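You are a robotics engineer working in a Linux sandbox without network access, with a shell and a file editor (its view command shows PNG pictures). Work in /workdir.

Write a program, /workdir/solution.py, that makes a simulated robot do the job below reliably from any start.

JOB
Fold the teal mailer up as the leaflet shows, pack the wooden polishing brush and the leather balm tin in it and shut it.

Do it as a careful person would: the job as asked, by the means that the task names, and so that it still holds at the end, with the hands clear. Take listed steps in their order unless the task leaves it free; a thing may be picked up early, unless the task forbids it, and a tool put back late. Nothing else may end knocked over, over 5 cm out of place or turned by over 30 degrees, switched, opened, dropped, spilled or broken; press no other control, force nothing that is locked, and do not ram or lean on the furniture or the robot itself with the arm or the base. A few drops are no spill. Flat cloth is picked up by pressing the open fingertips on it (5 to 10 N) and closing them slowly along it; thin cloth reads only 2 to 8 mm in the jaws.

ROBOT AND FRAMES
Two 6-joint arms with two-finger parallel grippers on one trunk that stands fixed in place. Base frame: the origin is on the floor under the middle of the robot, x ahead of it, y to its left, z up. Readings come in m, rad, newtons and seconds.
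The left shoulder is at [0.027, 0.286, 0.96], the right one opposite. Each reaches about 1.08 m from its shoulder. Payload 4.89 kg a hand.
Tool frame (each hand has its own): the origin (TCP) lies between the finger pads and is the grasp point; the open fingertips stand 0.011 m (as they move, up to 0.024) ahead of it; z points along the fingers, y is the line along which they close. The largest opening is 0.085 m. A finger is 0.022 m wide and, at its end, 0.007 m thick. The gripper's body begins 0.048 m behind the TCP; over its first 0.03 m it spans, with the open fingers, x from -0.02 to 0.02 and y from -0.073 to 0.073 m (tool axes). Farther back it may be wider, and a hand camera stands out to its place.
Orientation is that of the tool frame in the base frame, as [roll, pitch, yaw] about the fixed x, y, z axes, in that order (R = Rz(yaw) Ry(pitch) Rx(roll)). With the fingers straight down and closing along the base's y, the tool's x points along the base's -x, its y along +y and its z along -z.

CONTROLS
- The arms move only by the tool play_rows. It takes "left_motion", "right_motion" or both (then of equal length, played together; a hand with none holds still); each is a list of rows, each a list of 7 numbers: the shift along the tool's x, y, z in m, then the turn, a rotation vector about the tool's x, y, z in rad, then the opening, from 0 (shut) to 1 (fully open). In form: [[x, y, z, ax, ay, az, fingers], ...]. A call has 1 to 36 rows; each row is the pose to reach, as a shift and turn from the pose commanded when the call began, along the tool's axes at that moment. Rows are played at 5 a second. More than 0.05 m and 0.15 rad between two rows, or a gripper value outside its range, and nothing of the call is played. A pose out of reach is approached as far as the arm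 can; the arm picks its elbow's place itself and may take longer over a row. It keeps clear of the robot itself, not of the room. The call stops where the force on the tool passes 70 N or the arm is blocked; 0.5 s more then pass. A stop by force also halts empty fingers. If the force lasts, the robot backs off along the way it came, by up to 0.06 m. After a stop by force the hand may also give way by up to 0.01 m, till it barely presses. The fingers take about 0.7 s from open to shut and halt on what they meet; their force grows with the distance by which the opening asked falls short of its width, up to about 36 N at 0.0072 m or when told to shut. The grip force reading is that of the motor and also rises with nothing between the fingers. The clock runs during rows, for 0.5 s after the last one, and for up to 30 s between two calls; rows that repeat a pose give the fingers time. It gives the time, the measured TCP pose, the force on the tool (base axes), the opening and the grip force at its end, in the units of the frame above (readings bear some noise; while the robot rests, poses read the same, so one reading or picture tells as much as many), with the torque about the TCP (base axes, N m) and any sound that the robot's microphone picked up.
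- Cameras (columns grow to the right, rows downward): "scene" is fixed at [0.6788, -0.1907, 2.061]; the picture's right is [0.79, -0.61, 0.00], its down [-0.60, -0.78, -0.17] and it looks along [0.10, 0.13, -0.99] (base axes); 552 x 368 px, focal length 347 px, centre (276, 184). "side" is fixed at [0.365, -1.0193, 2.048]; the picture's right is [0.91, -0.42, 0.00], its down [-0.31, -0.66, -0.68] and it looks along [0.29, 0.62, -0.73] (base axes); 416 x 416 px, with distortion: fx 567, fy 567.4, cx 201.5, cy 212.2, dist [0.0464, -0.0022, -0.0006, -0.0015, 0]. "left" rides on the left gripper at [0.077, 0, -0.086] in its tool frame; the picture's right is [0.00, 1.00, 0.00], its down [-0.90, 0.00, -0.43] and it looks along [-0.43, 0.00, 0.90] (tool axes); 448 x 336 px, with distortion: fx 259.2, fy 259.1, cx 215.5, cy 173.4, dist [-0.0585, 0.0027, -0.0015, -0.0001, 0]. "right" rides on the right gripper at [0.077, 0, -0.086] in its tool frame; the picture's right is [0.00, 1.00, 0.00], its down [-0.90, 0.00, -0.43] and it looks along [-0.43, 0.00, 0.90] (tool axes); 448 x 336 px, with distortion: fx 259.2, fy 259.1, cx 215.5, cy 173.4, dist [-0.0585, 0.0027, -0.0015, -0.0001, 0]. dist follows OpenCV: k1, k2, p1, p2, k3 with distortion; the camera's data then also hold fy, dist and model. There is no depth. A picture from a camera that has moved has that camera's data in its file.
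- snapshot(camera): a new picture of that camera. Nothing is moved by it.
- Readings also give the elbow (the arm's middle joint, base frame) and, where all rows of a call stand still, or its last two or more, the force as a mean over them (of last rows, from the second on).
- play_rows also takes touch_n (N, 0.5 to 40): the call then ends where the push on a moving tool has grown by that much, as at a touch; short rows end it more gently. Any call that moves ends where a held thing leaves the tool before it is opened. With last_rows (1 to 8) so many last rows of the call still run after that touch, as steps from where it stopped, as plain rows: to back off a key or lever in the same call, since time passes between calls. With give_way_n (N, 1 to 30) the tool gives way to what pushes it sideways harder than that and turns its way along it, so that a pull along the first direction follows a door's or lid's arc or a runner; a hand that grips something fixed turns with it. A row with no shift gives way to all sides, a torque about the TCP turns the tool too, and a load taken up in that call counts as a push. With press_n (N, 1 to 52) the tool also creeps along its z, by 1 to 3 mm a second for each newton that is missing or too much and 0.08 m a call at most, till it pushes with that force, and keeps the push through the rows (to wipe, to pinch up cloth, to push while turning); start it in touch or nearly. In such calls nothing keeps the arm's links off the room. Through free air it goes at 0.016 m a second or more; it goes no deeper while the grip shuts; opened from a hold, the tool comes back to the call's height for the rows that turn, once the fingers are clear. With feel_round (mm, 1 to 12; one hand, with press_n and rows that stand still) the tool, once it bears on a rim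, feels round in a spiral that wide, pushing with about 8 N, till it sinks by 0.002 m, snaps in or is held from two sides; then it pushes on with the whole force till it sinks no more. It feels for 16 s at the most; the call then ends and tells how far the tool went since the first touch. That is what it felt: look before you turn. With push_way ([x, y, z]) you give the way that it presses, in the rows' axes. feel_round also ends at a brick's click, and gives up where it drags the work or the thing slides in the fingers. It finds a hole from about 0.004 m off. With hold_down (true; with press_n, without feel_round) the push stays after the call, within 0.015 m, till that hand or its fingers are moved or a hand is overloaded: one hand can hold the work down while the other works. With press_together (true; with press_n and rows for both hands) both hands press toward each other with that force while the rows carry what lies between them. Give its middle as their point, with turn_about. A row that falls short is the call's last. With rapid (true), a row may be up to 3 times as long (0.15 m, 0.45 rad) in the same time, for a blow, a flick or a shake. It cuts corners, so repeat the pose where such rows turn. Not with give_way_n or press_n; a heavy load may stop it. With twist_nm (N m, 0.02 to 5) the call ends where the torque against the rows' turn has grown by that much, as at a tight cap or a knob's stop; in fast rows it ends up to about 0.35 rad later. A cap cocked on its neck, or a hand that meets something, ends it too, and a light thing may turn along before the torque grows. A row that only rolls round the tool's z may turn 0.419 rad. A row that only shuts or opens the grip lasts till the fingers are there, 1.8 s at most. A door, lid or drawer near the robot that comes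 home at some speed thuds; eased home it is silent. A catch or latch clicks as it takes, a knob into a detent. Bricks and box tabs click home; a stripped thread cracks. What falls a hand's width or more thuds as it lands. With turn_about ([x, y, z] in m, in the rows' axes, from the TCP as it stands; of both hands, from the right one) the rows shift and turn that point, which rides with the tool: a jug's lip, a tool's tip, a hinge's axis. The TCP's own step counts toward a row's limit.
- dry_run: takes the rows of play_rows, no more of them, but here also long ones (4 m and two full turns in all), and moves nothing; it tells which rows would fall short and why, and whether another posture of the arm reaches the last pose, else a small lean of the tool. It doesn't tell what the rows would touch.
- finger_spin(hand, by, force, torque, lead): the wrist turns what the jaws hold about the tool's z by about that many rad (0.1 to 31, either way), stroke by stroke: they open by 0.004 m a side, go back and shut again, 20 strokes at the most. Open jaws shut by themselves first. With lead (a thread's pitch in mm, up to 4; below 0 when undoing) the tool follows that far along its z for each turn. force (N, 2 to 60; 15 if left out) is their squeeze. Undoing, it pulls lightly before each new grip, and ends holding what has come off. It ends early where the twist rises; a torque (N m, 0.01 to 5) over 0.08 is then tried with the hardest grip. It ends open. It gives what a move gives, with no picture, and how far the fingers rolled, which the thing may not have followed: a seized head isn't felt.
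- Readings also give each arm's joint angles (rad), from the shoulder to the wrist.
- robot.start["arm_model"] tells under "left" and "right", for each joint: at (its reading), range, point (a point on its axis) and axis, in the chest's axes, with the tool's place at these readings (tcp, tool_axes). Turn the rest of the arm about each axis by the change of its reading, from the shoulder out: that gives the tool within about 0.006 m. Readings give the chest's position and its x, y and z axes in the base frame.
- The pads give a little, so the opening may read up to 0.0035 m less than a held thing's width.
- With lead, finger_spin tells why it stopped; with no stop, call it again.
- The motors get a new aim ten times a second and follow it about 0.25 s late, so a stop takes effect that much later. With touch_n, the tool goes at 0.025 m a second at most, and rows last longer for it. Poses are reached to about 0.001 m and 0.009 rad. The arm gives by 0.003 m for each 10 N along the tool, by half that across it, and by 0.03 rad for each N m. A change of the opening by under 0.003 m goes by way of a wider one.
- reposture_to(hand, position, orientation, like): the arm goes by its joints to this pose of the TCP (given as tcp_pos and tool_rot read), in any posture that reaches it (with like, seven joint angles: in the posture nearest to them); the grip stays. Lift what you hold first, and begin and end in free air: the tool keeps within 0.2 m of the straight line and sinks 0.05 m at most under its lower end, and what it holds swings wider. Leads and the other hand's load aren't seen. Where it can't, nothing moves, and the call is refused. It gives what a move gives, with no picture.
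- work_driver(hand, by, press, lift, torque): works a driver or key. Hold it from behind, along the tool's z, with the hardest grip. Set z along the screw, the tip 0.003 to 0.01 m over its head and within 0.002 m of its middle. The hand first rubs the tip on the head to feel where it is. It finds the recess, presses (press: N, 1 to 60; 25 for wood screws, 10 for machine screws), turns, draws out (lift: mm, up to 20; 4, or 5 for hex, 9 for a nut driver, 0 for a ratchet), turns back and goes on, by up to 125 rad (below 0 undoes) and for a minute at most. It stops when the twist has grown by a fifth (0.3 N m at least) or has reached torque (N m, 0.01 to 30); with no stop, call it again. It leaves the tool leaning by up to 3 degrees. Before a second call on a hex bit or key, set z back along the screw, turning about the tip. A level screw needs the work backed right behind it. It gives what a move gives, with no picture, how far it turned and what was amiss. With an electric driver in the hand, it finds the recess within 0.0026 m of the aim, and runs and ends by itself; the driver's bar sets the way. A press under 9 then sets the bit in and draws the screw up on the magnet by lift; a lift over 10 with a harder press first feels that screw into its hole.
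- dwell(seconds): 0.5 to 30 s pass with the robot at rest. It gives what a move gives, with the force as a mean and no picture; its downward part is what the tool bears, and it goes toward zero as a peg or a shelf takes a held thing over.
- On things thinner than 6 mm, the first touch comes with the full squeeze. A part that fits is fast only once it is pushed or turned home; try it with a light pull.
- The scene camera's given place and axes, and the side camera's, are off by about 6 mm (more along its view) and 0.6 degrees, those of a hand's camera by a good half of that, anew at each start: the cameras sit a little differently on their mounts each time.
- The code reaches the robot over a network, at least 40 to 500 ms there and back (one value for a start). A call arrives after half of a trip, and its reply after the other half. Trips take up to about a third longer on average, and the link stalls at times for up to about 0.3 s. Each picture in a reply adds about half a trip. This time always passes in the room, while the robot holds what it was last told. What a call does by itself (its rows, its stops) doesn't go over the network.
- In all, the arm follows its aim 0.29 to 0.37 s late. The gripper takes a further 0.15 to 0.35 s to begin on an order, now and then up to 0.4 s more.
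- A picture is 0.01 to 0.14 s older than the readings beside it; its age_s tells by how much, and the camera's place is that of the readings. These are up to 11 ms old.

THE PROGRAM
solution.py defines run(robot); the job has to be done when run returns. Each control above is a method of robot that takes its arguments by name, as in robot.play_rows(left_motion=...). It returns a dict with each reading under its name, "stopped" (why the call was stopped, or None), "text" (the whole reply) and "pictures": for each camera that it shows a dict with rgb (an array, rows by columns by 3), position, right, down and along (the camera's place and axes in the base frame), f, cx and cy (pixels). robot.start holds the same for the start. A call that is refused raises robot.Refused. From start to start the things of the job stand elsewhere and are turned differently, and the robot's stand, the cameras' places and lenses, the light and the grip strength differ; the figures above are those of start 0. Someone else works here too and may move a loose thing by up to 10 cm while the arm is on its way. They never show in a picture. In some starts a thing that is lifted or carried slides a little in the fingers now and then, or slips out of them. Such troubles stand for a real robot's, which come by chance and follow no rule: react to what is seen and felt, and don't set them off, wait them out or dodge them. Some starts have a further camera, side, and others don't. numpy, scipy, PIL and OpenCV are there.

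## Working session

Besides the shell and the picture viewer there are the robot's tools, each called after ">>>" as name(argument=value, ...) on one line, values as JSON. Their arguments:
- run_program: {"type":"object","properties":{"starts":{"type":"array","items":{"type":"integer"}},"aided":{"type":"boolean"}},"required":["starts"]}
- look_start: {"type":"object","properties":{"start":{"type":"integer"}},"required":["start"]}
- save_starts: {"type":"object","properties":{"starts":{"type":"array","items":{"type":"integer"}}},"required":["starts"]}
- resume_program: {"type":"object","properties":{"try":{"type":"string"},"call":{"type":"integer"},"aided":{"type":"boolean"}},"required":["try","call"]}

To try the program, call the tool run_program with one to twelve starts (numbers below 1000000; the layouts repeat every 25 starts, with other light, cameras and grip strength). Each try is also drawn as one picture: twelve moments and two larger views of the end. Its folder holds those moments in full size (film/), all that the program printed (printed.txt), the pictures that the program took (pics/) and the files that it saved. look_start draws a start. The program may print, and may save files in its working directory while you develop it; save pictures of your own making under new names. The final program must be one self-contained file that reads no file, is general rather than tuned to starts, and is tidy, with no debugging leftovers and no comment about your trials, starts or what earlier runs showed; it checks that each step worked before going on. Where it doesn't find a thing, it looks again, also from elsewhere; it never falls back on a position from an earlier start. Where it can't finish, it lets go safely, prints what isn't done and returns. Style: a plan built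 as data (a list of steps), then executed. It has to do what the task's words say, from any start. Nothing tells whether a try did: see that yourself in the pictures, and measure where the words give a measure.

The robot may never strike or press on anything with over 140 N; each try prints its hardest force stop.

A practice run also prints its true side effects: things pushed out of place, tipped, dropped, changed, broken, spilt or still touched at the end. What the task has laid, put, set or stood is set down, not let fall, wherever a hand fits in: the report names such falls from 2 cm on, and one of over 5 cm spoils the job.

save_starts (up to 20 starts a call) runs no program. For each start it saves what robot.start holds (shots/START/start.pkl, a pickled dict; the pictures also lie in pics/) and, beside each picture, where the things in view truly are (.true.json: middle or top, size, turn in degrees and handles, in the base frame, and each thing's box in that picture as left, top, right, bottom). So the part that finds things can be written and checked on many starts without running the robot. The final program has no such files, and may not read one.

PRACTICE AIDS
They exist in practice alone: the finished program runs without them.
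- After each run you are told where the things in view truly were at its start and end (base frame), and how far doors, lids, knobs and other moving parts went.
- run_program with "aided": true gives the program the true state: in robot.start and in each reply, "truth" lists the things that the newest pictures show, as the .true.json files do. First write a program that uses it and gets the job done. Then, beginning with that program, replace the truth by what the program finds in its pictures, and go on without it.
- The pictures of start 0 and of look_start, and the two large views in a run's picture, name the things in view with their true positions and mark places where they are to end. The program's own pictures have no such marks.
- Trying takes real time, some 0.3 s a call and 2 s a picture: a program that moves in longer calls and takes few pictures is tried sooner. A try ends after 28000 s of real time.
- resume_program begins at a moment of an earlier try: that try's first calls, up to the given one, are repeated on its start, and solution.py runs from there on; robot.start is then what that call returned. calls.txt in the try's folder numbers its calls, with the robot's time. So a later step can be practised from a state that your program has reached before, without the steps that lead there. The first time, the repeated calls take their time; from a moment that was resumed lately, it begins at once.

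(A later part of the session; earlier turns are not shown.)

>>> run_program(starts=[114,115,116,117,118,119,120,121], aided=true)

```text
start 114: the program ran to its end; ended at 563 s after 292 calls; force stops 0; side effects: none; picture: runs/039_start114/film.png
truly, at the start (base frame, m): teal mailer middle [0.735, -0.012, 0.821], turned -62.0 degrees; wooden polishing brush middle [0.828, -0.391, 0.834], turned -126.0 degrees; teal mailer inside top [0.739, -0.011, 0.823], turned -62.0 degrees; leather balm tin middle [0.774, 0.295, 0.832], turned -51.0 degrees; teal mailer left inner wall middle [0.638, 0.167, 0.821], turned to 0.0 degrees (shut 90.0, open 0.0); teal mailer left wall top middle [0.655, 0.137, 0.821], turned to 0.0 degrees (shut 90.0, open 0.0); teal mailer left front ear middle [0.591, 0.056, 0.821], turned to -0.0 degrees (shut 90.0, open 0.0); teal mailer left outer wall middle [0.671, 0.106, 0.821], turned to 0.0 degrees (shut 90.0, open 0.0); teal mailer left back ear middle [0.757, 0.146, 0.821], turned to 0.0 degrees (shut 90.0, open 0.0); yellow polishing cloth middle [0.741, -0.625, 0.842]
truly, at the end (base frame, m): teal mailer middle [0.679, -0.112, 0.821], turned -87.0 degrees; wooden polishing brush middle [0.683, -0.088, 0.837], turned -35.0 degrees; teal mailer inside top [0.683, -0.112, 0.823], turned -87.0 degrees; leather balm tin middle [0.703, -0.149, 0.835], turned -87.0 degrees; teal mailer left wall top middle [0.674, -0.012, 0.884], turned to 91.7 degrees (shut 90.0, open 0.0); teal mailer right wall top middle [0.684, -0.212, 0.884], turned to 90.9 degrees (shut 90.0, open 0.0); teal mailer left front ear middle [0.636, -0.014, 0.854], turned to 89.5 degrees (shut 90.0, open 0.0); teal mailer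 right front ear middle [0.646, -0.214, 0.854], turned to 89.5 degrees (shut 90.0, open 0.0); teal mailer left lid wing middle [0.676, -0.025, 0.859], turned to 100.9 degrees (shut 90.0, open 0.0); teal mailer left outer wall middle [0.674, -0.009, 0.853], turned to 89.6 degrees (shut 90.0, open 0.0); teal mailer left inner wall middle [0.675, -0.016, 0.853], turned to 87.6 degrees (shut 90.0, open 0.0); teal mailer right lid wing middle [0.685, -0.199, 0.859], turned to 101.0 degrees (shut 90.0, open 0.0); teal mailer lid middle [0.681, -0.112, 0.882], turned to 92.4 degrees (shut 90.0, open 0.0); teal mailer right outer wall middle [0.684, -0.216, 0.853], turned to 89.6 degrees (shut 90.0, open 0.0); teal mailer right inner wall middle [0.684, -0.208, 0.853], turned to 88.5 degrees (shut 90.0, open 0.0); teal mailer front wall middle [0.613, -0.115, 0.853], turned to 85.2 degrees (shut 90.0, open 0.0)
truly, parts that move: teal mailer left inner wall turns from 90 (shut) to 0 (open) degrees: 0 at the start, 0 to 110.1 on the way, 87.6 at the end; teal mailer left wall top turns from 90 (shut) to 0 (open) degrees: 0 at the start, 0 to 98.3 on the way, 91.7 at the end; teal mailer left front ear turns from 90 (shut) to 0 (open) degrees: -0 at the start, -1.4 to 154.6 on the way, 89.5 at the end; teal mailer left outer wall turns from 90 (shut) to 0 (open) degrees: 0 at the start, 0 to 95.8 on the way, 89.6 at the end; teal mailer left back ear turns from 90 (shut) to 0 (open) degrees: 0 at the start, -6.6 to 150.7 on the way, 89.6 at the end; teal mailer right front ear turns from 90 (shut) to 0 (open) degrees: -0 at the start, -1.4 to 153.3 on the way, 89.5 at the end; teal mailer right outer wall turns from 90 (shut) to 0 (open) degrees: 0 at the start, 0 to 90.4 on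 the way, 89.6 at the end; teal mailer right wall top turns from 90 (shut) to 0 (open) degrees: 0 at the start, 0 to 94.8 on the way, 90.9 at the end
The mailer is folded, packed and shut.

start 115: the program ran to its end; ended at 604 s after 268 calls; force stops 0; side effects: none; picture: runs/039_start115/film.png
truly, at the start (base frame, m): teal mailer middle [0.743, -0.028, 0.821], turned -75.0 degrees; wooden polishing brush middle [0.852, -0.338, 0.834], turned -90.0 degrees; teal mailer inside top [0.747, -0.027, 0.823], turned -75.0 degrees; leather balm tin middle [0.787, 0.31, 0.832], turned -107.0 degrees; teal mailer right front ear middle [0.685, -0.177, 0.821], turned to -0.0 degrees (shut 90.0, open 0.0); teal mailer right inner wall middle [0.795, -0.226, 0.821], turned to 0.0 degrees (shut 90.0, open 0.0); teal mailer right wall top middle [0.787, -0.193, 0.821], turned to 0.0 degrees (shut 90.0, open 0.0); teal mailer right outer wall middle [0.778, -0.159, 0.821], turned to 0.0 degrees (shut 90.0, open 0.0); teal mailer front wall middle [0.651, -0.053, 0.821], turned to 0.0 degrees (shut 90.0, open 0.0); teal mailer left front ear middle [0.62, 0.072, 0.821], turned to -0.0 degrees (shut 90.0, open 0.0); teal mailer left inner wall middle [0.691, 0.169, 0.821], turned to 0.0 degrees (shut 90.0, open 0.0); teal mailer left wall top middle [0.7, 0.136, 0.821], turned to 0.0 degrees (shut 90.0, open 0.0); teal mailer right back ear middle [0.867, -0.129, 0.821], turned to 0.0 degrees (shut 90.0, open 0.0); yellow polishing cloth middle [0.741, -0.625, 0.842]; teal mailer left outer wall middle [0.709, 0.102, 0.821], turned to 0.0 degrees (shut 90.0, open 0.0); lace drawer middle [0.76, -0.217, 0.686], slid to 0.0 (shut 0.0, open 0.36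)
truly, at the end (base frame, m): teal mailer middle [0.675, -0.048, 0.821], turned -89.0 degrees; wooden polishing brush middle [0.68, -0.023, 0.837], turned -37.0 degrees; teal mailer inside top [0.679, -0.048, 0.823], turned -89.0 degrees; leather balm tin middle [0.701, -0.086, 0.835], turned -144.0 degrees; teal mailer left wall top middle [0.673, 0.052, 0.885], turned to 85.8 degrees (shut 90.0, open 0.0); teal mailer right wall top middle [0.676, -0.148, 0.884], turned to 91.5 degrees (shut 90.0, open 0.0); teal mailer right front ear middle [0.64, -0.149, 0.853], turned to 89.5 degrees (shut 90.0, open 0.0); teal mailer left front ear middle [0.636, 0.052, 0.853], turned to 89.5 degrees (shut 90.0, open 0.0); teal mailer left lid wing middle [0.675, 0.039, 0.859], turned to 101.4 degrees (shut 90.0, open 0.0); teal mailer right lid wing middle [0.678, -0.135, 0.859], turned to 101.3 degrees (shut 90.0, open 0.0); teal mailer left inner wall middle [0.673, 0.048, 0.854], turned to 93.6 degrees (shut 90.0, open 0.0); teal mailer left outer wall middle [0.673, 0.056, 0.853], turned to 89.6 degrees (shut 90.0, open 0.0); teal mailer right outer wall middle [0.676, -0.152, 0.853], turned to 89.6 degrees (shut 90.0, open 0.0); teal mailer right inner wall middle [0.676, -0.144, 0.853], turned to 87.8 degrees (shut 90.0, open 0.0); teal mailer lid middle [0.677, -0.048, 0.882], turned to 92.9 degrees (shut 90.0, open 0.0); teal mailer front wall middle [0.609, -0.049, 0.853], turned to 87.2 degrees (shut 90.0, open 0.0)
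truly, parts that move: teal mailer right front ear turns from 90 (shut) to 0 (open) degrees: -0 at the start, -1 to 152.7 on the way, 89.5 at the end; teal mailer right inner wall turns from 90 (shut) to 0 (open) degrees: 0 at the start, 0 to 109.3 on the way, 87.8 at the end; teal mailer right wall top turns from 90 (shut) to 0 (open) degrees: 0 at the start, 0 to 94.5 on the way, 91.5 at the end; teal mailer right outer wall turns from 90 (shut) to 0 (open) degrees: 0 at the start, 0 to 90.4 on the way, 89.6 at the end; teal mailer front wall turns from 90 (shut) to 0 (open) degrees: 0 at the start, -4.8 to 134.7 on the way, 87.2 at the end; teal mailer left front ear turns from 90 (shut) to 0 (open) degrees: -0 at the start, -1 to 154.7 on the way, 89.5 at the end; teal mailer left inner wall turns from 90 (shut) to 0 (open) degrees: 0 at the start, 0 to 110.6 on the way, 93.6 at the end; teal mailer left wall top turns from 90 (shut) to 0 (open) degrees: 0 at the start, 0 to 90.5 on the way, 85.8 at the end
The mailer is folded, packed and shut.

start 116: the program ran to its end; ended at 616 s after 286 calls; force stops 0; side effects: none; picture: runs/039_start116/film.png
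truly, at the start (base frame, m): teal mailer middle [0.755, 0.004, 0.821], turned -123.0 degrees; wooden polishing brush middle [0.743, -0.344, 0.834], turned -104.0 degrees; teal mailer inside top [0.758, 0.001, 0.823], turned -123.0 degrees; leather balm tin middle [0.783, 0.281, 0.832], turned -93.0 degrees; teal mailer right inner wall middle [0.643, -0.168, 0.821], turned to 0.0 degrees (shut 90.0, open 0.0); teal mailer right wall top middle [0.662, -0.139, 0.821], turned to 0.0 degrees (shut 90.0, open 0.0); teal mailer right outer wall middle [0.681, -0.11, 0.821], turned to 0.0 degrees (shut 90.0, open 0.0); teal mailer right front ear middle [0.605, -0.053, 0.821], turned to -0.0 degrees (shut 90.0, open 0.0); teal mailer right back ear middle [0.763, -0.156, 0.821], turned to 0.0 degrees (shut 90.0, open 0.0); teal mailer front wall middle [0.675, 0.056, 0.821], turned to 0.0 degrees (shut 90.0, open 0.0); teal mailer left front ear middle [0.746, 0.163, 0.821], turned to -0.0 degrees (shut 90.0, open 0.0); teal mailer right lid wing middle [0.851, -0.197, 0.821], turned to 0.0 degrees (shut 90.0, open 0.0); teal mailer left outer wall middle [0.828, 0.117, 0.821], turned to 0.0 degrees (shut 90.0, open 0.0)
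truly, at the end (base frame, m): teal mailer middle [0.672, -0.043, 0.821], turned -90.0 degrees; wooden polishing brush middle [0.677, -0.017, 0.839], turned -37.0 degrees; teal mailer inside top [0.676, -0.043, 0.823], turned -90.0 degrees; leather balm tin middle [0.696, -0.081, 0.835], turned -129.0 degrees; teal mailer left wall top middle [0.672, 0.057, 0.884], turned to 91.3 degrees (shut 90.0, open 0.0); teal mailer right wall top middle [0.673, -0.143, 0.884], turned to 91.9 degrees (shut 90.0, open 0.0); teal mailer left front ear middle [0.635, 0.057, 0.853], turned to 89.5 degrees (shut 90.0, open 0.0); teal mailer right front ear middle [0.637, -0.144, 0.853], turned to 89.6 degrees (shut 90.0, open 0.0); teal mailer left lid wing middle [0.671, 0.044, 0.859], turned to 100.9 degrees (shut 90.0, open 0.0); teal mailer right lid wing middle [0.673, -0.131, 0.859], turned to 101.1 degrees (shut 90.0, open 0.0); teal mailer left outer wall middle [0.671, 0.06, 0.853], turned to 89.6 degrees (shut 90.0, open 0.0); teal mailer right outer wall middle [0.673, -0.147, 0.853], turned to 89.6 degrees (shut 90.0, open 0.0); teal mailer left inner wall middle [0.672, 0.053, 0.853], turned to 88.0 degrees (shut 90.0, open 0.0); teal mailer right inner wall middle [0.673, -0.14, 0.853], turned to 87.5 degrees (shut 90.0, open 0.0); teal mailer lid middle [0.673, -0.043, 0.882], turned to 90.9 degrees (shut 90.0, open 0.0); teal mailer front wall middle [0.607, -0.044, 0.853], turned to 88.1 degrees (shut 90.0, open 0.0)
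truly, parts that move: teal mailer right inner wall turns from 90 (shut) to 0 (open) degrees: 0 at the start, 0 to 109.8 on the way, 87.5 at the end; teal mailer right wall top turns from 90 (shut) to 0 (open) degrees: 0 at the start, 0 to 98.4 on the way, 91.9 at the end; teal mailer right outer wall turns from 90 (shut) to 0 (open) degrees: 0 at the start, 0 to 90.4 on the way, 89.6 at the end; teal mailer right front ear turns from 90 (shut) to 0 (open) degrees: -0 at the start, -2.9 to 158.2 on the way, 89.6 at the end; teal mailer right back ear turns from 90 (shut) to 0 (open) degrees: 0 at the start, -0.6 to 153.8 on the way, 89.6 at the end; teal mailer front wall turns from 90 (shut) to 0 (open) degrees: 0 at the start, -4.8 to 135.9 on the way, 88.1 at the end; teal mailer left front ear turns from 90 (shut) to 0 (open) degrees: -0 at the start, -2.9 to 156.8 on the way, 89.5 at the end; teal mailer right lid wing turns from 90 (shut) to 0 (open) degrees: 0 at the start, -1.6 to 172 on the way, 101.1 at the end
The mailer is folded, packed and shut.

start 117: the program ran to its end; ended at 680 s after 278 calls; force stops 0; side effects: none; picture: runs/039_start117/film.png
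truly, at the start (base frame, m): teal mailer middle [0.736, -0.068, 0.821], turned -108.0 degrees; wooden polishing brush middle [0.841, -0.388, 0.834], turned -76.0 degrees; teal mailer inside top [0.74, -0.069, 0.823], turned -108.0 degrees; leather balm tin middle [0.758, 0.287, 0.832], turned -113.0 degrees; teal mailer right front ear middle [0.607, -0.162, 0.821], turned to -0.0 degrees (shut 90.0, open 0.0); teal mailer right inner wall middle [0.674, -0.263, 0.821], turned to 0.0 degrees (shut 90.0, open 0.0); teal mailer right wall top middle [0.685, -0.23, 0.821], turned to 0.0 degrees (shut 90.0, open 0.0); teal mailer left front ear middle [0.685, 0.083, 0.821], turned to -0.0 degrees (shut 90.0, open 0.0); teal mailer right outer wall middle [0.695, -0.197, 0.821], turned to 0.0 degrees (shut 90.0, open 0.0); teal mailer left inner wall middle [0.798, 0.127, 0.821], turned to 0.0 degrees (shut 90.0, open 0.0); teal mailer left wall top middle [0.787, 0.094, 0.821], turned to 0.0 degrees (shut 90.0, open 0.0); teal mailer left outer wall middle [0.777, 0.061, 0.821], turned to 0.0 degrees (shut 90.0, open 0.0); teal mailer front wall middle [0.645, -0.039, 0.821], turned to 0.0 degrees (shut 90.0, open 0.0); teal mailer right back ear middle [0.787, -0.219, 0.821], turned to 0.0 degrees (shut 90.0, open 0.0); teal mailer left back ear middle [0.865, 0.026, 0.821], turned to 0.0 degrees (shut 90.0, open 0.0); teal mailer back wall middle [0.827, -0.097, 0.821], turned to -0.0 degrees (shut 90.0, open 0.0)
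truly, at the end (base frame, m): teal mailer middle [0.684, -0.044, 0.821], turned -89.0 degrees; wooden polishing brush middle [0.687, -0.02, 0.837], turned -36.0 degrees; teal mailer inside top [0.688, -0.044, 0.823], turned -89.0 degrees; leather balm tin middle [0.709, -0.079, 0.835], turned -148.0 degrees; teal mailer left wall top middle [0.681, 0.056, 0.884], turned to 91.4 degrees (shut 90.0, open 0.0); teal mailer right wall top middle [0.686, -0.145, 0.884], turned to 91.5 degrees (shut 90.0, open 0.0); teal mailer right front ear middle [0.65, -0.145, 0.853], turned to 89.5 degrees (shut 90.0, open 0.0); teal mailer left front ear middle [0.645, 0.055, 0.853], turned to 89.5 degrees (shut 90.0, open 0.0); teal mailer left lid wing middle [0.681, 0.043, 0.859], turned to 101.5 degrees (shut 90.0, open 0.0); teal mailer right lid wing middle [0.686, -0.132, 0.859], turned to 101.4 degrees (shut 90.0, open 0.0); teal mailer left outer wall middle [0.681, 0.059, 0.853], turned to 89.6 degrees (shut 90.0, open 0.0); teal mailer right outer wall middle [0.686, -0.148, 0.853], turned to 89.6 degrees (shut 90.0, open 0.0); teal mailer left inner wall middle [0.681, 0.052, 0.853], turned to 87.9 degrees (shut 90.0, open 0.0); teal mailer right inner wall middle [0.686, -0.141, 0.853], turned to 87.9 degrees (shut 90.0, open 0.0); teal mailer lid middle [0.684, -0.044, 0.882], turned to 90.9 degrees (shut 90.0, open 0.0); teal mailer front wall middle [0.618, -0.046, 0.853], turned to 87.5 degrees (shut 90.0, open 0.0)
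truly, parts that move: teal mailer right front ear turns from 90 (shut) to 0 (open) degrees: -0 at the start, -3.5 to 153.2 on the way, 89.5 at the end; teal mailer right inner wall turns from 90 (shut) to 0 (open) degrees: 0 at the start, 0 to 108.4 on the way, 87.9 at the end; teal mailer right wall top turns from 90 (shut) to 0 (open) degrees: 0 at the start, 0 to 98.6 on the way, 91.5 at the end; teal mailer left front ear turns from 90 (shut) to 0 (open) degrees: -0 at the start, -3.5 to 154.7 on the way, 89.5 at the end; teal mailer right outer wall turns from 90 (shut) to 0 (open) degrees: 0 at the start, 0 to 90.4 on the way, 89.6 at the end; teal mailer left inner wall turns from 90 (shut) to 0 (open) degrees: 0 at the start, 0 to 109 on the way, 87.9 at the end; teal mailer left wall top turns from 90 (shut) to 0 (open) degrees: 0 at the start, 0 to 94.8 on the way, 91.4 at the end; teal mailer left outer wall turns from 90 (shut) to 0 (open) degrees: 0 at the start, 0 to 95.6 on the way, 89.6 at the end
The mailer is folded, packed and shut.

start 118: the program ran to its end; ended at 598 s after 266 calls; force stops 2, the hardest at 70 N; side effects: none; picture: runs/039_start118/film.png
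truly, at the start (base frame, m): teal mailer middle [0.763, -0.023, 0.821], turned -115.0 degrees; wooden polishing brush middle [0.785, -0.373, 0.834], turned -60.0 degrees; teal mailer inside top [0.766, -0.024, 0.823], turned -115.0 degrees; leather balm tin middle [0.782, 0.277, 0.832], turned -126.0 degrees; teal mailer left front ear middle [0.73, 0.133, 0.821], turned to -0.0 degrees (shut 90.0, open 0.0); teal mailer right inner wall middle [0.678, -0.208, 0.821], turned to 0.0 degrees (shut 90.0, open 0.0); teal mailer right wall top middle [0.692, -0.177, 0.821], turned to 0.0 degrees (shut 90.0, open 0.0); teal mailer front wall middle [0.676, 0.017, 0.821], turned to 0.0 degrees (shut 90.0, open 0.0); teal mailer right outer wall middle [0.707, -0.146, 0.821], turned to 0.0 degrees (shut 90.0, open 0.0); teal mailer right front ear middle [0.624, -0.101, 0.821], turned to -0.0 degrees (shut 90.0, open 0.0); teal mailer left outer wall middle [0.819, 0.1, 0.821], turned to 0.0 degrees (shut 90.0, open 0.0); teal mailer left wall top middle [0.833, 0.132, 0.821], turned to 0.0 degrees (shut 90.0, open 0.0); teal mailer right back ear middle [0.795, -0.179, 0.821], turned to 0.0 degrees (shut 90.0, open 0.0); teal mailer left inner wall middle [0.847, 0.163, 0.821], turned to 0.0 degrees (shut 90.0, open 0.0); teal mailer right lid wing middle [0.888, -0.207, 0.821], turned to 0.0 degrees (shut 90.0, open 0.0); teal mailer left back ear middle [0.902, 0.055, 0.821], turned to 0.0 degrees (shut 90.0, open 0.0)
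truly, at the end (base frame, m): teal mailer middle [0.68, -0.048, 0.821], turned -87.0 degrees; wooden polishing brush middle [0.683, -0.023, 0.837], turned -35.0 degrees; teal mailer inside top [0.684, -0.047, 0.823], turned -87.0 degrees; leather balm tin middle [0.705, -0.086, 0.835], turned -159.0 degrees; teal mailer left wall top middle [0.675, 0.052, 0.884], turned to 90.5 degrees (shut 90.0, open 0.0); teal mailer right wall top middle [0.685, -0.148, 0.885], turned to 89.3 degrees (shut 90.0, open 0.0); teal mailer left front ear middle [0.638, 0.051, 0.854], turned to 89.5 degrees (shut 90.0, open 0.0); teal mailer right front ear middle [0.647, -0.149, 0.854], turned to 89.5 degrees (shut 90.0, open 0.0); teal mailer left lid wing middle [0.677, 0.04, 0.859], turned to 101.4 degrees (shut 90.0, open 0.0); teal mailer right lid wing middle [0.685, -0.135, 0.859], turned to 101.4 degrees (shut 90.0, open 0.0); teal mailer left outer wall middle [0.675, 0.056, 0.853], turned to 89.6 degrees (shut 90.0, open 0.0); teal mailer left inner wall middle [0.676, 0.049, 0.853], turned to 88.8 degrees (shut 90.0, open 0.0); teal mailer right outer wall middle [0.685, -0.151, 0.853], turned to 89.6 degrees (shut 90.0, open 0.0); teal mailer right inner wall middle [0.685, -0.144, 0.854], turned to 90.0 degrees (shut 90.0, open 0.0); teal mailer lid middle [0.682, -0.048, 0.882], turned to 92.0 degrees (shut 90.0, open 0.0); teal mailer front wall middle [0.614, -0.051, 0.853], turned to 86.1 degrees (shut 90.0, open 0.0)
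truly, parts that move: teal mailer left front ear turns from 90 (shut) to 0 (open) degrees: -0 at the start, -8.8 to 156.5 on the way, 89.5 at the end; teal mailer right inner wall turns from 90 (shut) to 0 (open) degrees: 0 at the start, -0.1 to 109.1 on the way, 90 at the end; teal mailer right wall top turns from 90 (shut) to 0 (open) degrees: 0 at the start, -0.1 to 98.3 on the way, 89.3 at the end; teal mailer front wall turns from 90 (shut) to 0 (open) degrees: 0 at the start, -4.7 to 139 on the way, 86.1 at the end; teal mailer right outer wall turns from 90 (shut) to 0 (open) degrees: 0 at the start, 0 to 90.4 on the way, 89.6 at the end; teal mailer right front ear turns from 90 (shut) to 0 (open) degrees: -0 at the start, -8.8 to 155.7 on the way, 89.5 at the end; teal mailer left outer wall turns from 90 (shut) to 0 (open) degrees: 0 at the start, 0 to 95.6 on the way, 89.6 at the end; teal mailer left wall top turns from 90 (shut) to 0 (open) degrees: 0 at the start, 0 to 94.7 on the way, 90.5 at the end
The mailer is folded, packed and shut.

start 119: the program ran to its end; ended at 590 s after 281 calls; force stops 0; side effects: none; picture: runs/039_start119/film.png
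truly, at the start (base frame, m): teal mailer middle [0.736, -0.041, 0.821], turned -124.0 degrees; wooden polishing brush middle [0.818, -0.357, 0.834], turned -95.0 degrees; teal mailer inside top [0.739, -0.043, 0.823], turned -124.0 degrees; leather balm tin middle [0.754, 0.262, 0.832], turned -65.0 degrees; teal mailer right inner wall middle [0.622, -0.21, 0.821], turned to 0.0 degrees (shut 90.0, open 0.0); teal mailer right wall top middle [0.641, -0.182, 0.821], turned to 0.0 degrees (shut 90.0, open 0.0); teal mailer right back ear middle [0.742, -0.2, 0.821], turned to 0.0 degrees (shut 90.0, open 0.0); teal mailer right outer wall middle [0.661, -0.153, 0.821], turned to 0.0 degrees (shut 90.0, open 0.0); teal mailer right lid wing middle [0.83, -0.243, 0.821], turned to 0.0 degrees (shut 90.0, open 0.0); teal mailer front wall middle [0.657, 0.012, 0.821], turned to 0.0 degrees (shut 90.0, open 0.0); teal mailer left front ear middle [0.729, 0.118, 0.821], turned to -0.0 degrees (shut 90.0, open 0.0); yellow polishing cloth middle [0.741, -0.625, 0.842]; teal mailer right front ear middle [0.586, -0.095, 0.821], turned to -0.0 degrees (shut 90.0, open 0.0); teal mailer left outer wall middle [0.811, 0.071, 0.821], turned to 0.0 degrees (shut 90.0, open 0.0); teal mailer back wall middle [0.815, -0.094, 0.821], turned to -0.0 degrees (shut 90.0, open 0.0); teal mailer left wall top middle [0.831, 0.1, 0.821], turned to 0.0 degrees (shut 90.0, open 0.0)
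truly, at the end (base frame, m): teal mailer middle [0.673, -0.041, 0.821], turned -90.0 degrees; wooden polishing brush middle [0.677, -0.019, 0.837], turned -38.0 degrees; teal mailer inside top [0.677, -0.041, 0.823], turned -90.0 degrees; leather balm tin middle [0.696, -0.078, 0.835], turned -99.0 degrees; teal mailer left wall top middle [0.672, 0.06, 0.885], turned to 86.7 degrees (shut 90.0, open 0.0); teal mailer right wall top middle [0.674, -0.141, 0.884], turned to 92.5 degrees (shut 90.0, open 0.0); teal mailer left front ear middle [0.637, 0.059, 0.852], turned to 89.6 degrees (shut 90.0, open 0.0); teal mailer right front ear middle [0.638, -0.141, 0.852], turned to 89.6 degrees (shut 90.0, open 0.0); teal mailer left lid wing middle [0.674, 0.047, 0.859], turned to 100.8 degrees (shut 90.0, open 0.0); teal mailer right lid wing middle [0.675, -0.128, 0.859], turned to 100.9 degrees (shut 90.0, open 0.0); teal mailer left inner wall middle [0.672, 0.056, 0.854], turned to 92.6 degrees (shut 90.0, open 0.0); teal mailer left outer wall middle [0.672, 0.063, 0.853], turned to 89.6 degrees (shut 90.0, open 0.0); teal mailer right outer wall middle [0.674, -0.144, 0.853], turned to 89.6 degrees (shut 90.0, open 0.0); teal mailer lid middle [0.675, -0.041, 0.882], turned to 92.3 degrees (shut 90.0, open 0.0); teal mailer right inner wall middle [0.674, -0.137, 0.853], turned to 86.8 degrees (shut 90.0, open 0.0); teal mailer front wall middle [0.609, -0.041, 0.853], turned to 89.6 degrees (shut 90.0, open 0.0)
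truly, parts that move: teal mailer right inner wall turns from 90 (shut) to 0 (open) degrees: 0 at the start, -0.1 to 109.9 on the way, 86.8 at the end; teal mailer right wall top turns from 90 (shut) to 0 (open) degrees: 0 at the start, 0 to 94.4 on the way, 92.5 at the end; teal mailer right back ear turns from 90 (shut) to 0 (open) degrees: 0 at the start, -0.6 to 155.3 on the way, 89.6 at the end; teal mailer right outer wall turns from 90 (shut) to 0 (open) degrees: 0 at the start, 0 to 90.4 on the way, 89.6 at the end; teal mailer right lid wing turns from 90 (shut) to 0 (open) degrees: 0 at the start, -1.1 to 172 on the way, 100.9 at the end; teal mailer front wall turns from 90 (shut) to 0 (open) degrees: 0 at the start, -4.3 to 136.2 on the way, 89.6 at the end; teal mailer left front ear turns from 90 (shut) to 0 (open) degrees: -0 at the start, -3.3 to 153.8 on the way, 89.6 at the end; teal mailer right front ear turns from 90 (shut) to 0 (open) degrees: -0 at the start, -3.3 to 157.1 on the way, 89.6 at the end
The mailer is folded, packed and shut.

start 120: the program ran to its end; ended at 634 s after 276 calls; force stops 0; side effects: none; picture: runs/039_start120/film.png
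truly, at the start (base frame, m): teal mailer middle [0.708, -0.025, 0.821], turned -96.0 degrees; wooden polishing brush middle [0.809, -0.349, 0.834], turned -66.0 degrees; teal mailer inside top [0.712, -0.025, 0.823], turned -96.0 degrees; leather balm tin middle [0.761, 0.29, 0.832], turned -116.0 degrees; teal mailer left front ear middle [0.627, 0.112, 0.821], turned to -0.0 degrees (shut 90.0, open 0.0); teal mailer left wall top middle [0.724, 0.144, 0.821], turned to 0.0 degrees (shut 90.0, open 0.0); teal mailer left outer wall middle [0.721, 0.109, 0.821], turned to 0.0 degrees (shut 90.0, open 0.0); teal mailer left inner wall middle [0.728, 0.178, 0.821], turned to 0.0 degrees (shut 90.0, open 0.0); teal mailer front wall middle [0.613, -0.016, 0.821], turned to 0.0 degrees (shut 90.0, open 0.0); teal mailer right front ear middle [0.602, -0.144, 0.821], turned to -0.0 degrees (shut 90.0, open 0.0); teal mailer right inner wall middle [0.688, -0.228, 0.821], turned to 0.0 degrees (shut 90.0, open 0.0); teal mailer right wall top middle [0.691, -0.194, 0.821], turned to 0.0 degrees (shut 90.0, open 0.0); teal mailer left back ear middle [0.814, 0.094, 0.821], turned to 0.0 degrees (shut 90.0, open 0.0); teal mailer right outer wall middle [0.695, -0.159, 0.821], turned to 0.0 degrees (shut 90.0, open 0.0); teal mailer back wall middle [0.803, -0.034, 0.821], turned to -0.0 degrees (shut 90.0, open 0.0); teal mailer right back ear middle [0.789, -0.162, 0.821], turned to 0.0 degrees (shut 90.0, open 0.0)
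truly, at the end (base frame, m): teal mailer middle [0.674, -0.051, 0.821], turned -90.0 degrees; wooden polishing brush middle [0.679, -0.029, 0.837], turned -38.0 degrees; teal mailer inside top [0.678, -0.051, 0.823], turned -90.0 degrees; leather balm tin middle [0.697, -0.089, 0.835], turned -152.0 degrees; teal mailer left wall top middle [0.675, 0.049, 0.884], turned to 91.4 degrees (shut 90.0, open 0.0); teal mailer right wall top middle [0.674, -0.151, 0.884], turned to 90.7 degrees (shut 90.0, open 0.0); teal mailer left front ear middle [0.638, 0.049, 0.853], turned to 89.5 degrees (shut 90.0, open 0.0); teal mailer right front ear middle [0.637, -0.151, 0.853], turned to 89.5 degrees (shut 90.0, open 0.0); teal mailer left lid wing middle [0.675, 0.036, 0.859], turned to 101.3 degrees (shut 90.0, open 0.0); teal mailer right lid wing middle [0.674, -0.138, 0.859], turned to 101.4 degrees (shut 90.0, open 0.0); teal mailer left outer wall middle [0.675, 0.052, 0.853], turned to 89.6 degrees (shut 90.0, open 0.0); teal mailer left inner wall middle [0.675, 0.045, 0.853], turned to 88.0 degrees (shut 90.0, open 0.0); teal mailer lid middle [0.675, -0.051, 0.882], turned to 90.9 degrees (shut 90.0, open 0.0); teal mailer right outer wall middle [0.674, -0.155, 0.853], turned to 89.6 degrees (shut 90.0, open 0.0); teal mailer right inner wall middle [0.674, -0.148, 0.853], turned to 88.7 degrees (shut 90.0, open 0.0); teal mailer front wall middle [0.609, -0.051, 0.853], turned to 86.6 degrees (shut 90.0, open 0.0)
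truly, parts that move: teal mailer left front ear turns from 90 (shut) to 0 (open) degrees: -0 at the start, -2.9 to 155.7 on the way, 89.5 at the end; teal mailer left wall top turns from 90 (shut) to 0 (open) degrees: 0 at the start, 0 to 98.3 on the way, 91.4 at the end; teal mailer left outer wall turns from 90 (shut) to 0 (open) degrees: 0 at the start, 0 to 95.8 on the way, 89.6 at the end; teal mailer left inner wall turns from 90 (shut) to 0 (open) degrees: 0 at the start, 0 to 110 on the way, 88 at the end; teal mailer front wall turns from 90 (shut) to 0 (open) degrees: 0 at the start, -4.5 to 135.9 on the way, 86.6 at the end; teal mailer right front ear turns from 90 (shut) to 0 (open) degrees: -0 at the start, -2.9 to 153.9 on the way, 89.5 at the end; teal mailer right inner wall turns from 90 (shut) to 0 (open) degrees: 0 at the start, -0.2 to 110.5 on the way, 88.7 at the end; teal mailer right wall top turns from 90 (shut) to 0 (open) degrees: 0 at the start, -0.2 to 98.5 on the way, 90.7 at the end
The mailer is folded, packed and shut.

start 121: the program ran to its end; ended at 581 s after 261 calls; force stops 0; side effects: none; picture: runs/039_start121/film.png
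truly, at the start (base frame, m): teal mailer middle [0.736, -0.09, 0.821], turned -80.0 degrees; wooden polishing brush middle [0.766, -0.374, 0.834], turned -77.0 degrees; teal mailer inside top [0.74, -0.09, 0.823], turned -80.0 degrees; leather balm tin middle [0.784, 0.266, 0.832], turned -101.0 degrees; teal mailer left front ear middle [0.621, 0.02, 0.821], turned to -0.0 degrees (shut 90.0, open 0.0); teal mailer left inner wall middle [0.7, 0.111, 0.821], turned to 0.0 degrees (shut 90.0, open 0.0); teal mailer right front ear middle [0.666, -0.234, 0.821], turned to -0.0 degrees (shut 90.0, open 0.0); teal mailer left wall top middle [0.706, 0.077, 0.821], turned to 0.0 degrees (shut 90.0, open 0.0); teal mailer left outer wall middle [0.713, 0.042, 0.821], turned to 0.0 degrees (shut 90.0, open 0.0); teal mailer front wall middle [0.643, -0.107, 0.821], turned to 0.0 degrees (shut 90.0, open 0.0); teal mailer right wall top middle [0.766, -0.258, 0.821], turned to 0.0 degrees (shut 90.0, open 0.0); teal mailer right outer wall middle [0.76, -0.223, 0.821], turned to 0.0 degrees (shut 90.0, open 0.0); teal mailer right inner wall middle [0.772, -0.291, 0.821], turned to 0.0 degrees (shut 90.0, open 0.0); teal mailer left back ear middle [0.806, 0.053, 0.821], turned to 0.0 degrees (shut 90.0, open 0.0); teal mailer right back ear middle [0.852, -0.2, 0.821], turned to 0.0 degrees (shut 90.0, open 0.0); teal mailer back wall middle [0.83, -0.074, 0.821], turned to -0.0 degrees (shut 90.0, open 0.0)
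truly, at the end (base frame, m): teal mailer middle [0.676, -0.047, 0.821], turned -88.0 degrees; wooden polishing brush middle [0.681, -0.024, 0.837], turned -36.0 degrees; teal mailer inside top [0.68, -0.047, 0.823], turned -88.0 degrees; leather balm tin middle [0.703, -0.083, 0.835], turned -134.0 degrees; teal mailer left wall top middle [0.673, 0.053, 0.884], turned to 93.7 degrees (shut 90.0, open 0.0); teal mailer right wall top middle [0.679, -0.147, 0.884], turned to 92.8 degrees (shut 90.0, open 0.0); teal mailer left front ear middle [0.638, 0.052, 0.852], turned to 89.6 degrees (shut 90.0, open 0.0); teal mailer right front ear middle [0.644, -0.148, 0.852], turned to 89.6 degrees (shut 90.0, open 0.0); teal mailer left lid wing middle [0.676, 0.04, 0.859], turned to 101.0 degrees (shut 90.0, open 0.0); teal mailer right lid wing middle [0.681, -0.135, 0.859], turned to 100.2 degrees (shut 90.0, open 0.0); teal mailer left outer wall middle [0.673, 0.056, 0.853], turned to 89.6 degrees (shut 90.0, open 0.0); teal mailer left inner wall middle [0.674, 0.049, 0.853], turned to 85.7 degrees (shut 90.0, open 0.0); teal mailer right outer wall middle [0.68, -0.151, 0.853], turned to 89.6 degrees (shut 90.0, open 0.0); teal mailer lid middle [0.679, -0.047, 0.882], turned to 92.8 degrees (shut 90.0, open 0.0); teal mailer right inner wall middle [0.679, -0.144, 0.853], turned to 86.6 degrees (shut 90.0, open 0.0); teal mailer front wall middle [0.613, -0.049, 0.853], turned to 90.1 degrees (shut 90.0, open 0.0)
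truly, parts that move: teal mailer left front ear turns from 90 (shut) to 0 (open) degrees: -0 at the start, -2.1 to 154.9 on the way, 89.6 at the end; teal mailer left inner wall turns from 90 (shut) to 0 (open) degrees: 0 at the start, 0 to 109.4 on the way, 85.7 at the end; teal mailer right front ear turns from 90 (shut) to 0 (open) degrees: -0 at the start, -2.1 to 155.2 on the way, 89.6 at the end; teal mailer left wall top turns from 90 (shut) to 0 (open) degrees: 0 at the start, 0 to 98.3 on the way, 93.7 at the end; teal mailer left outer wall turns from 90 (shut) to 0 (open) degrees: 0 at the start, 0 to 95.9 on the way, 89.6 at the end; teal mailer front wall turns from 90 (shut) to 0 (open) degrees: 0 at the start, -4.8 to 135.4 on the way, 90.1 at the end; teal mailer right wall top turns from 90 (shut) to 0 (open) degrees: 0 at the start, 0 to 98.5 on the way, 92.8 at the end; teal mailer right outer wall turns from 90 (shut) to 0 (open) degrees: 0 at the start, 0 to 90.4 on the way, 89.6 at the end
The mailer is folded, packed and shut.
```

```bash
cd /workdir && ls && ls runs | tail -20 && cat mkfinal.py
```

```text
__pycache__
dev.py
devu.py
e1.py
e2.py
e3.py
e4.py
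e5.py
e6.py
e_drag.py
ex1.py
exp1.py
final.py
inj.py
inj2.py
kin.py
lib0.py
mk.sh
mkfinal.py
mku.sh
pics
rep.py
rr.py
runs
shots
solution.py
src
src_old1
src_old2
src_old3
src_old4
start0
t0.py
t1.py
t10.py
t11.py
t12.py
t13.py
t14.py
t15.py
t16.py
t17.py
t17x.py
t18.py
t19.py
t2.py
t20.py
t21.py
t22.py
t23.py
t24.py
t25.py
t26.py
t27.py
t28.py
t29.py
t2b.py
t3.py
t30.py
t31.py
t32.py
t33.py
t34.py
t35.py
t36.py
t37.py
t38.py
t39.py
t4.py
t40.py
t41.py
t5.py
t6.py
t7.py
t8.py
t9.py
tools.py
tr.py
v
vt.py
036_start106
036_start107
036_start108
036_start109
036_start110
036_start111
038_start100
038_start101
038_start103
038_start112
038_start113
038_start114
039_start114
039_start115
039_start116
039_start117
039_start118
039_start119
039_start120
039_start121
import glob,re,ast
HEAD='''"""Folds the teal mailer up, packs the polishing brush and the balm tin in it and shuts it.

PLAN, at the end of the file, lists the steps. Before a step the mailer is slid to where that step needs it; after it a
model of the folded sheet is fitted to the hand cameras' pictures, and the step is repeated if its result does not show.
"""
'''
src=''.join(open(f).read() for f in sorted(glob.glob('src/[a-y]_*.py')))
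out=HEAD+''.join(l for l in src.splitlines(True) if not re.search(r'\b(job|self)\.log(_\w+)?\(|dprint\(',l))
tree=ast.parse(out)
open('solution.py','w').write(out); open('final.py','w').write(out)
# lint
loads=[n.id for n in ast.walk(tree) if isinstance(n,ast.Name) and isinstance(n.ctx,ast.Load)]+[n.attr for n in ast.walk(tree) if isinstance(n,ast.Attribute) and isinstance(n.ctx,ast.Load)]
for n in ast.walk(tree):
    if isinstance(n,(ast.FunctionDef,ast.ClassDef)) and n.name not in loads and n.name not in('run','__init__'): print('unused def',n.name)
    if isinstance(n,ast.Attribute) and isinstance(n.ctx,ast.Store) and n.attr not in loads: print('unused attr',n.attr)
    if isinstance(n,ast.FunctionDef):
        L={m.id for m in ast.walk(n) if isinstance(m,ast.Name) and isinstance(m.ctx,ast.Load)}
        S={m.id for m in ast.walk(n) if isinstance(m,ast.Name) and isinstance(m.ctx,ast.Store)}|{a.arg for a in n.args.args}
        for u in S-L:
            if not u.startswith('_') and u!='self': print('unused local',n.name,u)
for n in tree.body:
    if isinstance(n,ast.Assign):
        for m in ast.walk(n.targets[0]):
            if isinstance(m,ast.Name) and m.id not in loads: print('unused global',m.id)
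print(len(out.splitlines()),'lines; longest',max(map(len,out.splitlines())), sum(len(l)>130 for l in out.splitlines()),'over 130')
```

```bash
cd /workdir && wc -l src/* && for d in runs/039*; do echo == $d; ls $d; done | head -40
```

```text
  189 src/a_motion.py
  434 src/b_sight.py
  240 src/c_fold.py
  109 src/d_lid.py
  141 src/e_pack.py
  173 src/f_job.py
   79 src/g_plan.py
 1365 total
== runs/039_start114
calls.txt
film
film.png
log.txt
pics
printed.txt
solution.py
state01.pkl
state02.pkl
state03.pkl
state04.pkl
state05.pkl
state06.pkl
state07.pkl
state08.pkl
state09.pkl
state10.pkl
state11.pkl
state12.pkl
state13.pkl
state14.pkl
state15.pkl
state16.pkl
state17.pkl
state18.pkl
state19.pkl
state20.pkl
state21.pkl
state22.pkl
state23.pkl
state24.pkl
state25.pkl
state26.pkl
== runs/039_start115
calls.txt
film
film.png
log.txt
pics
```

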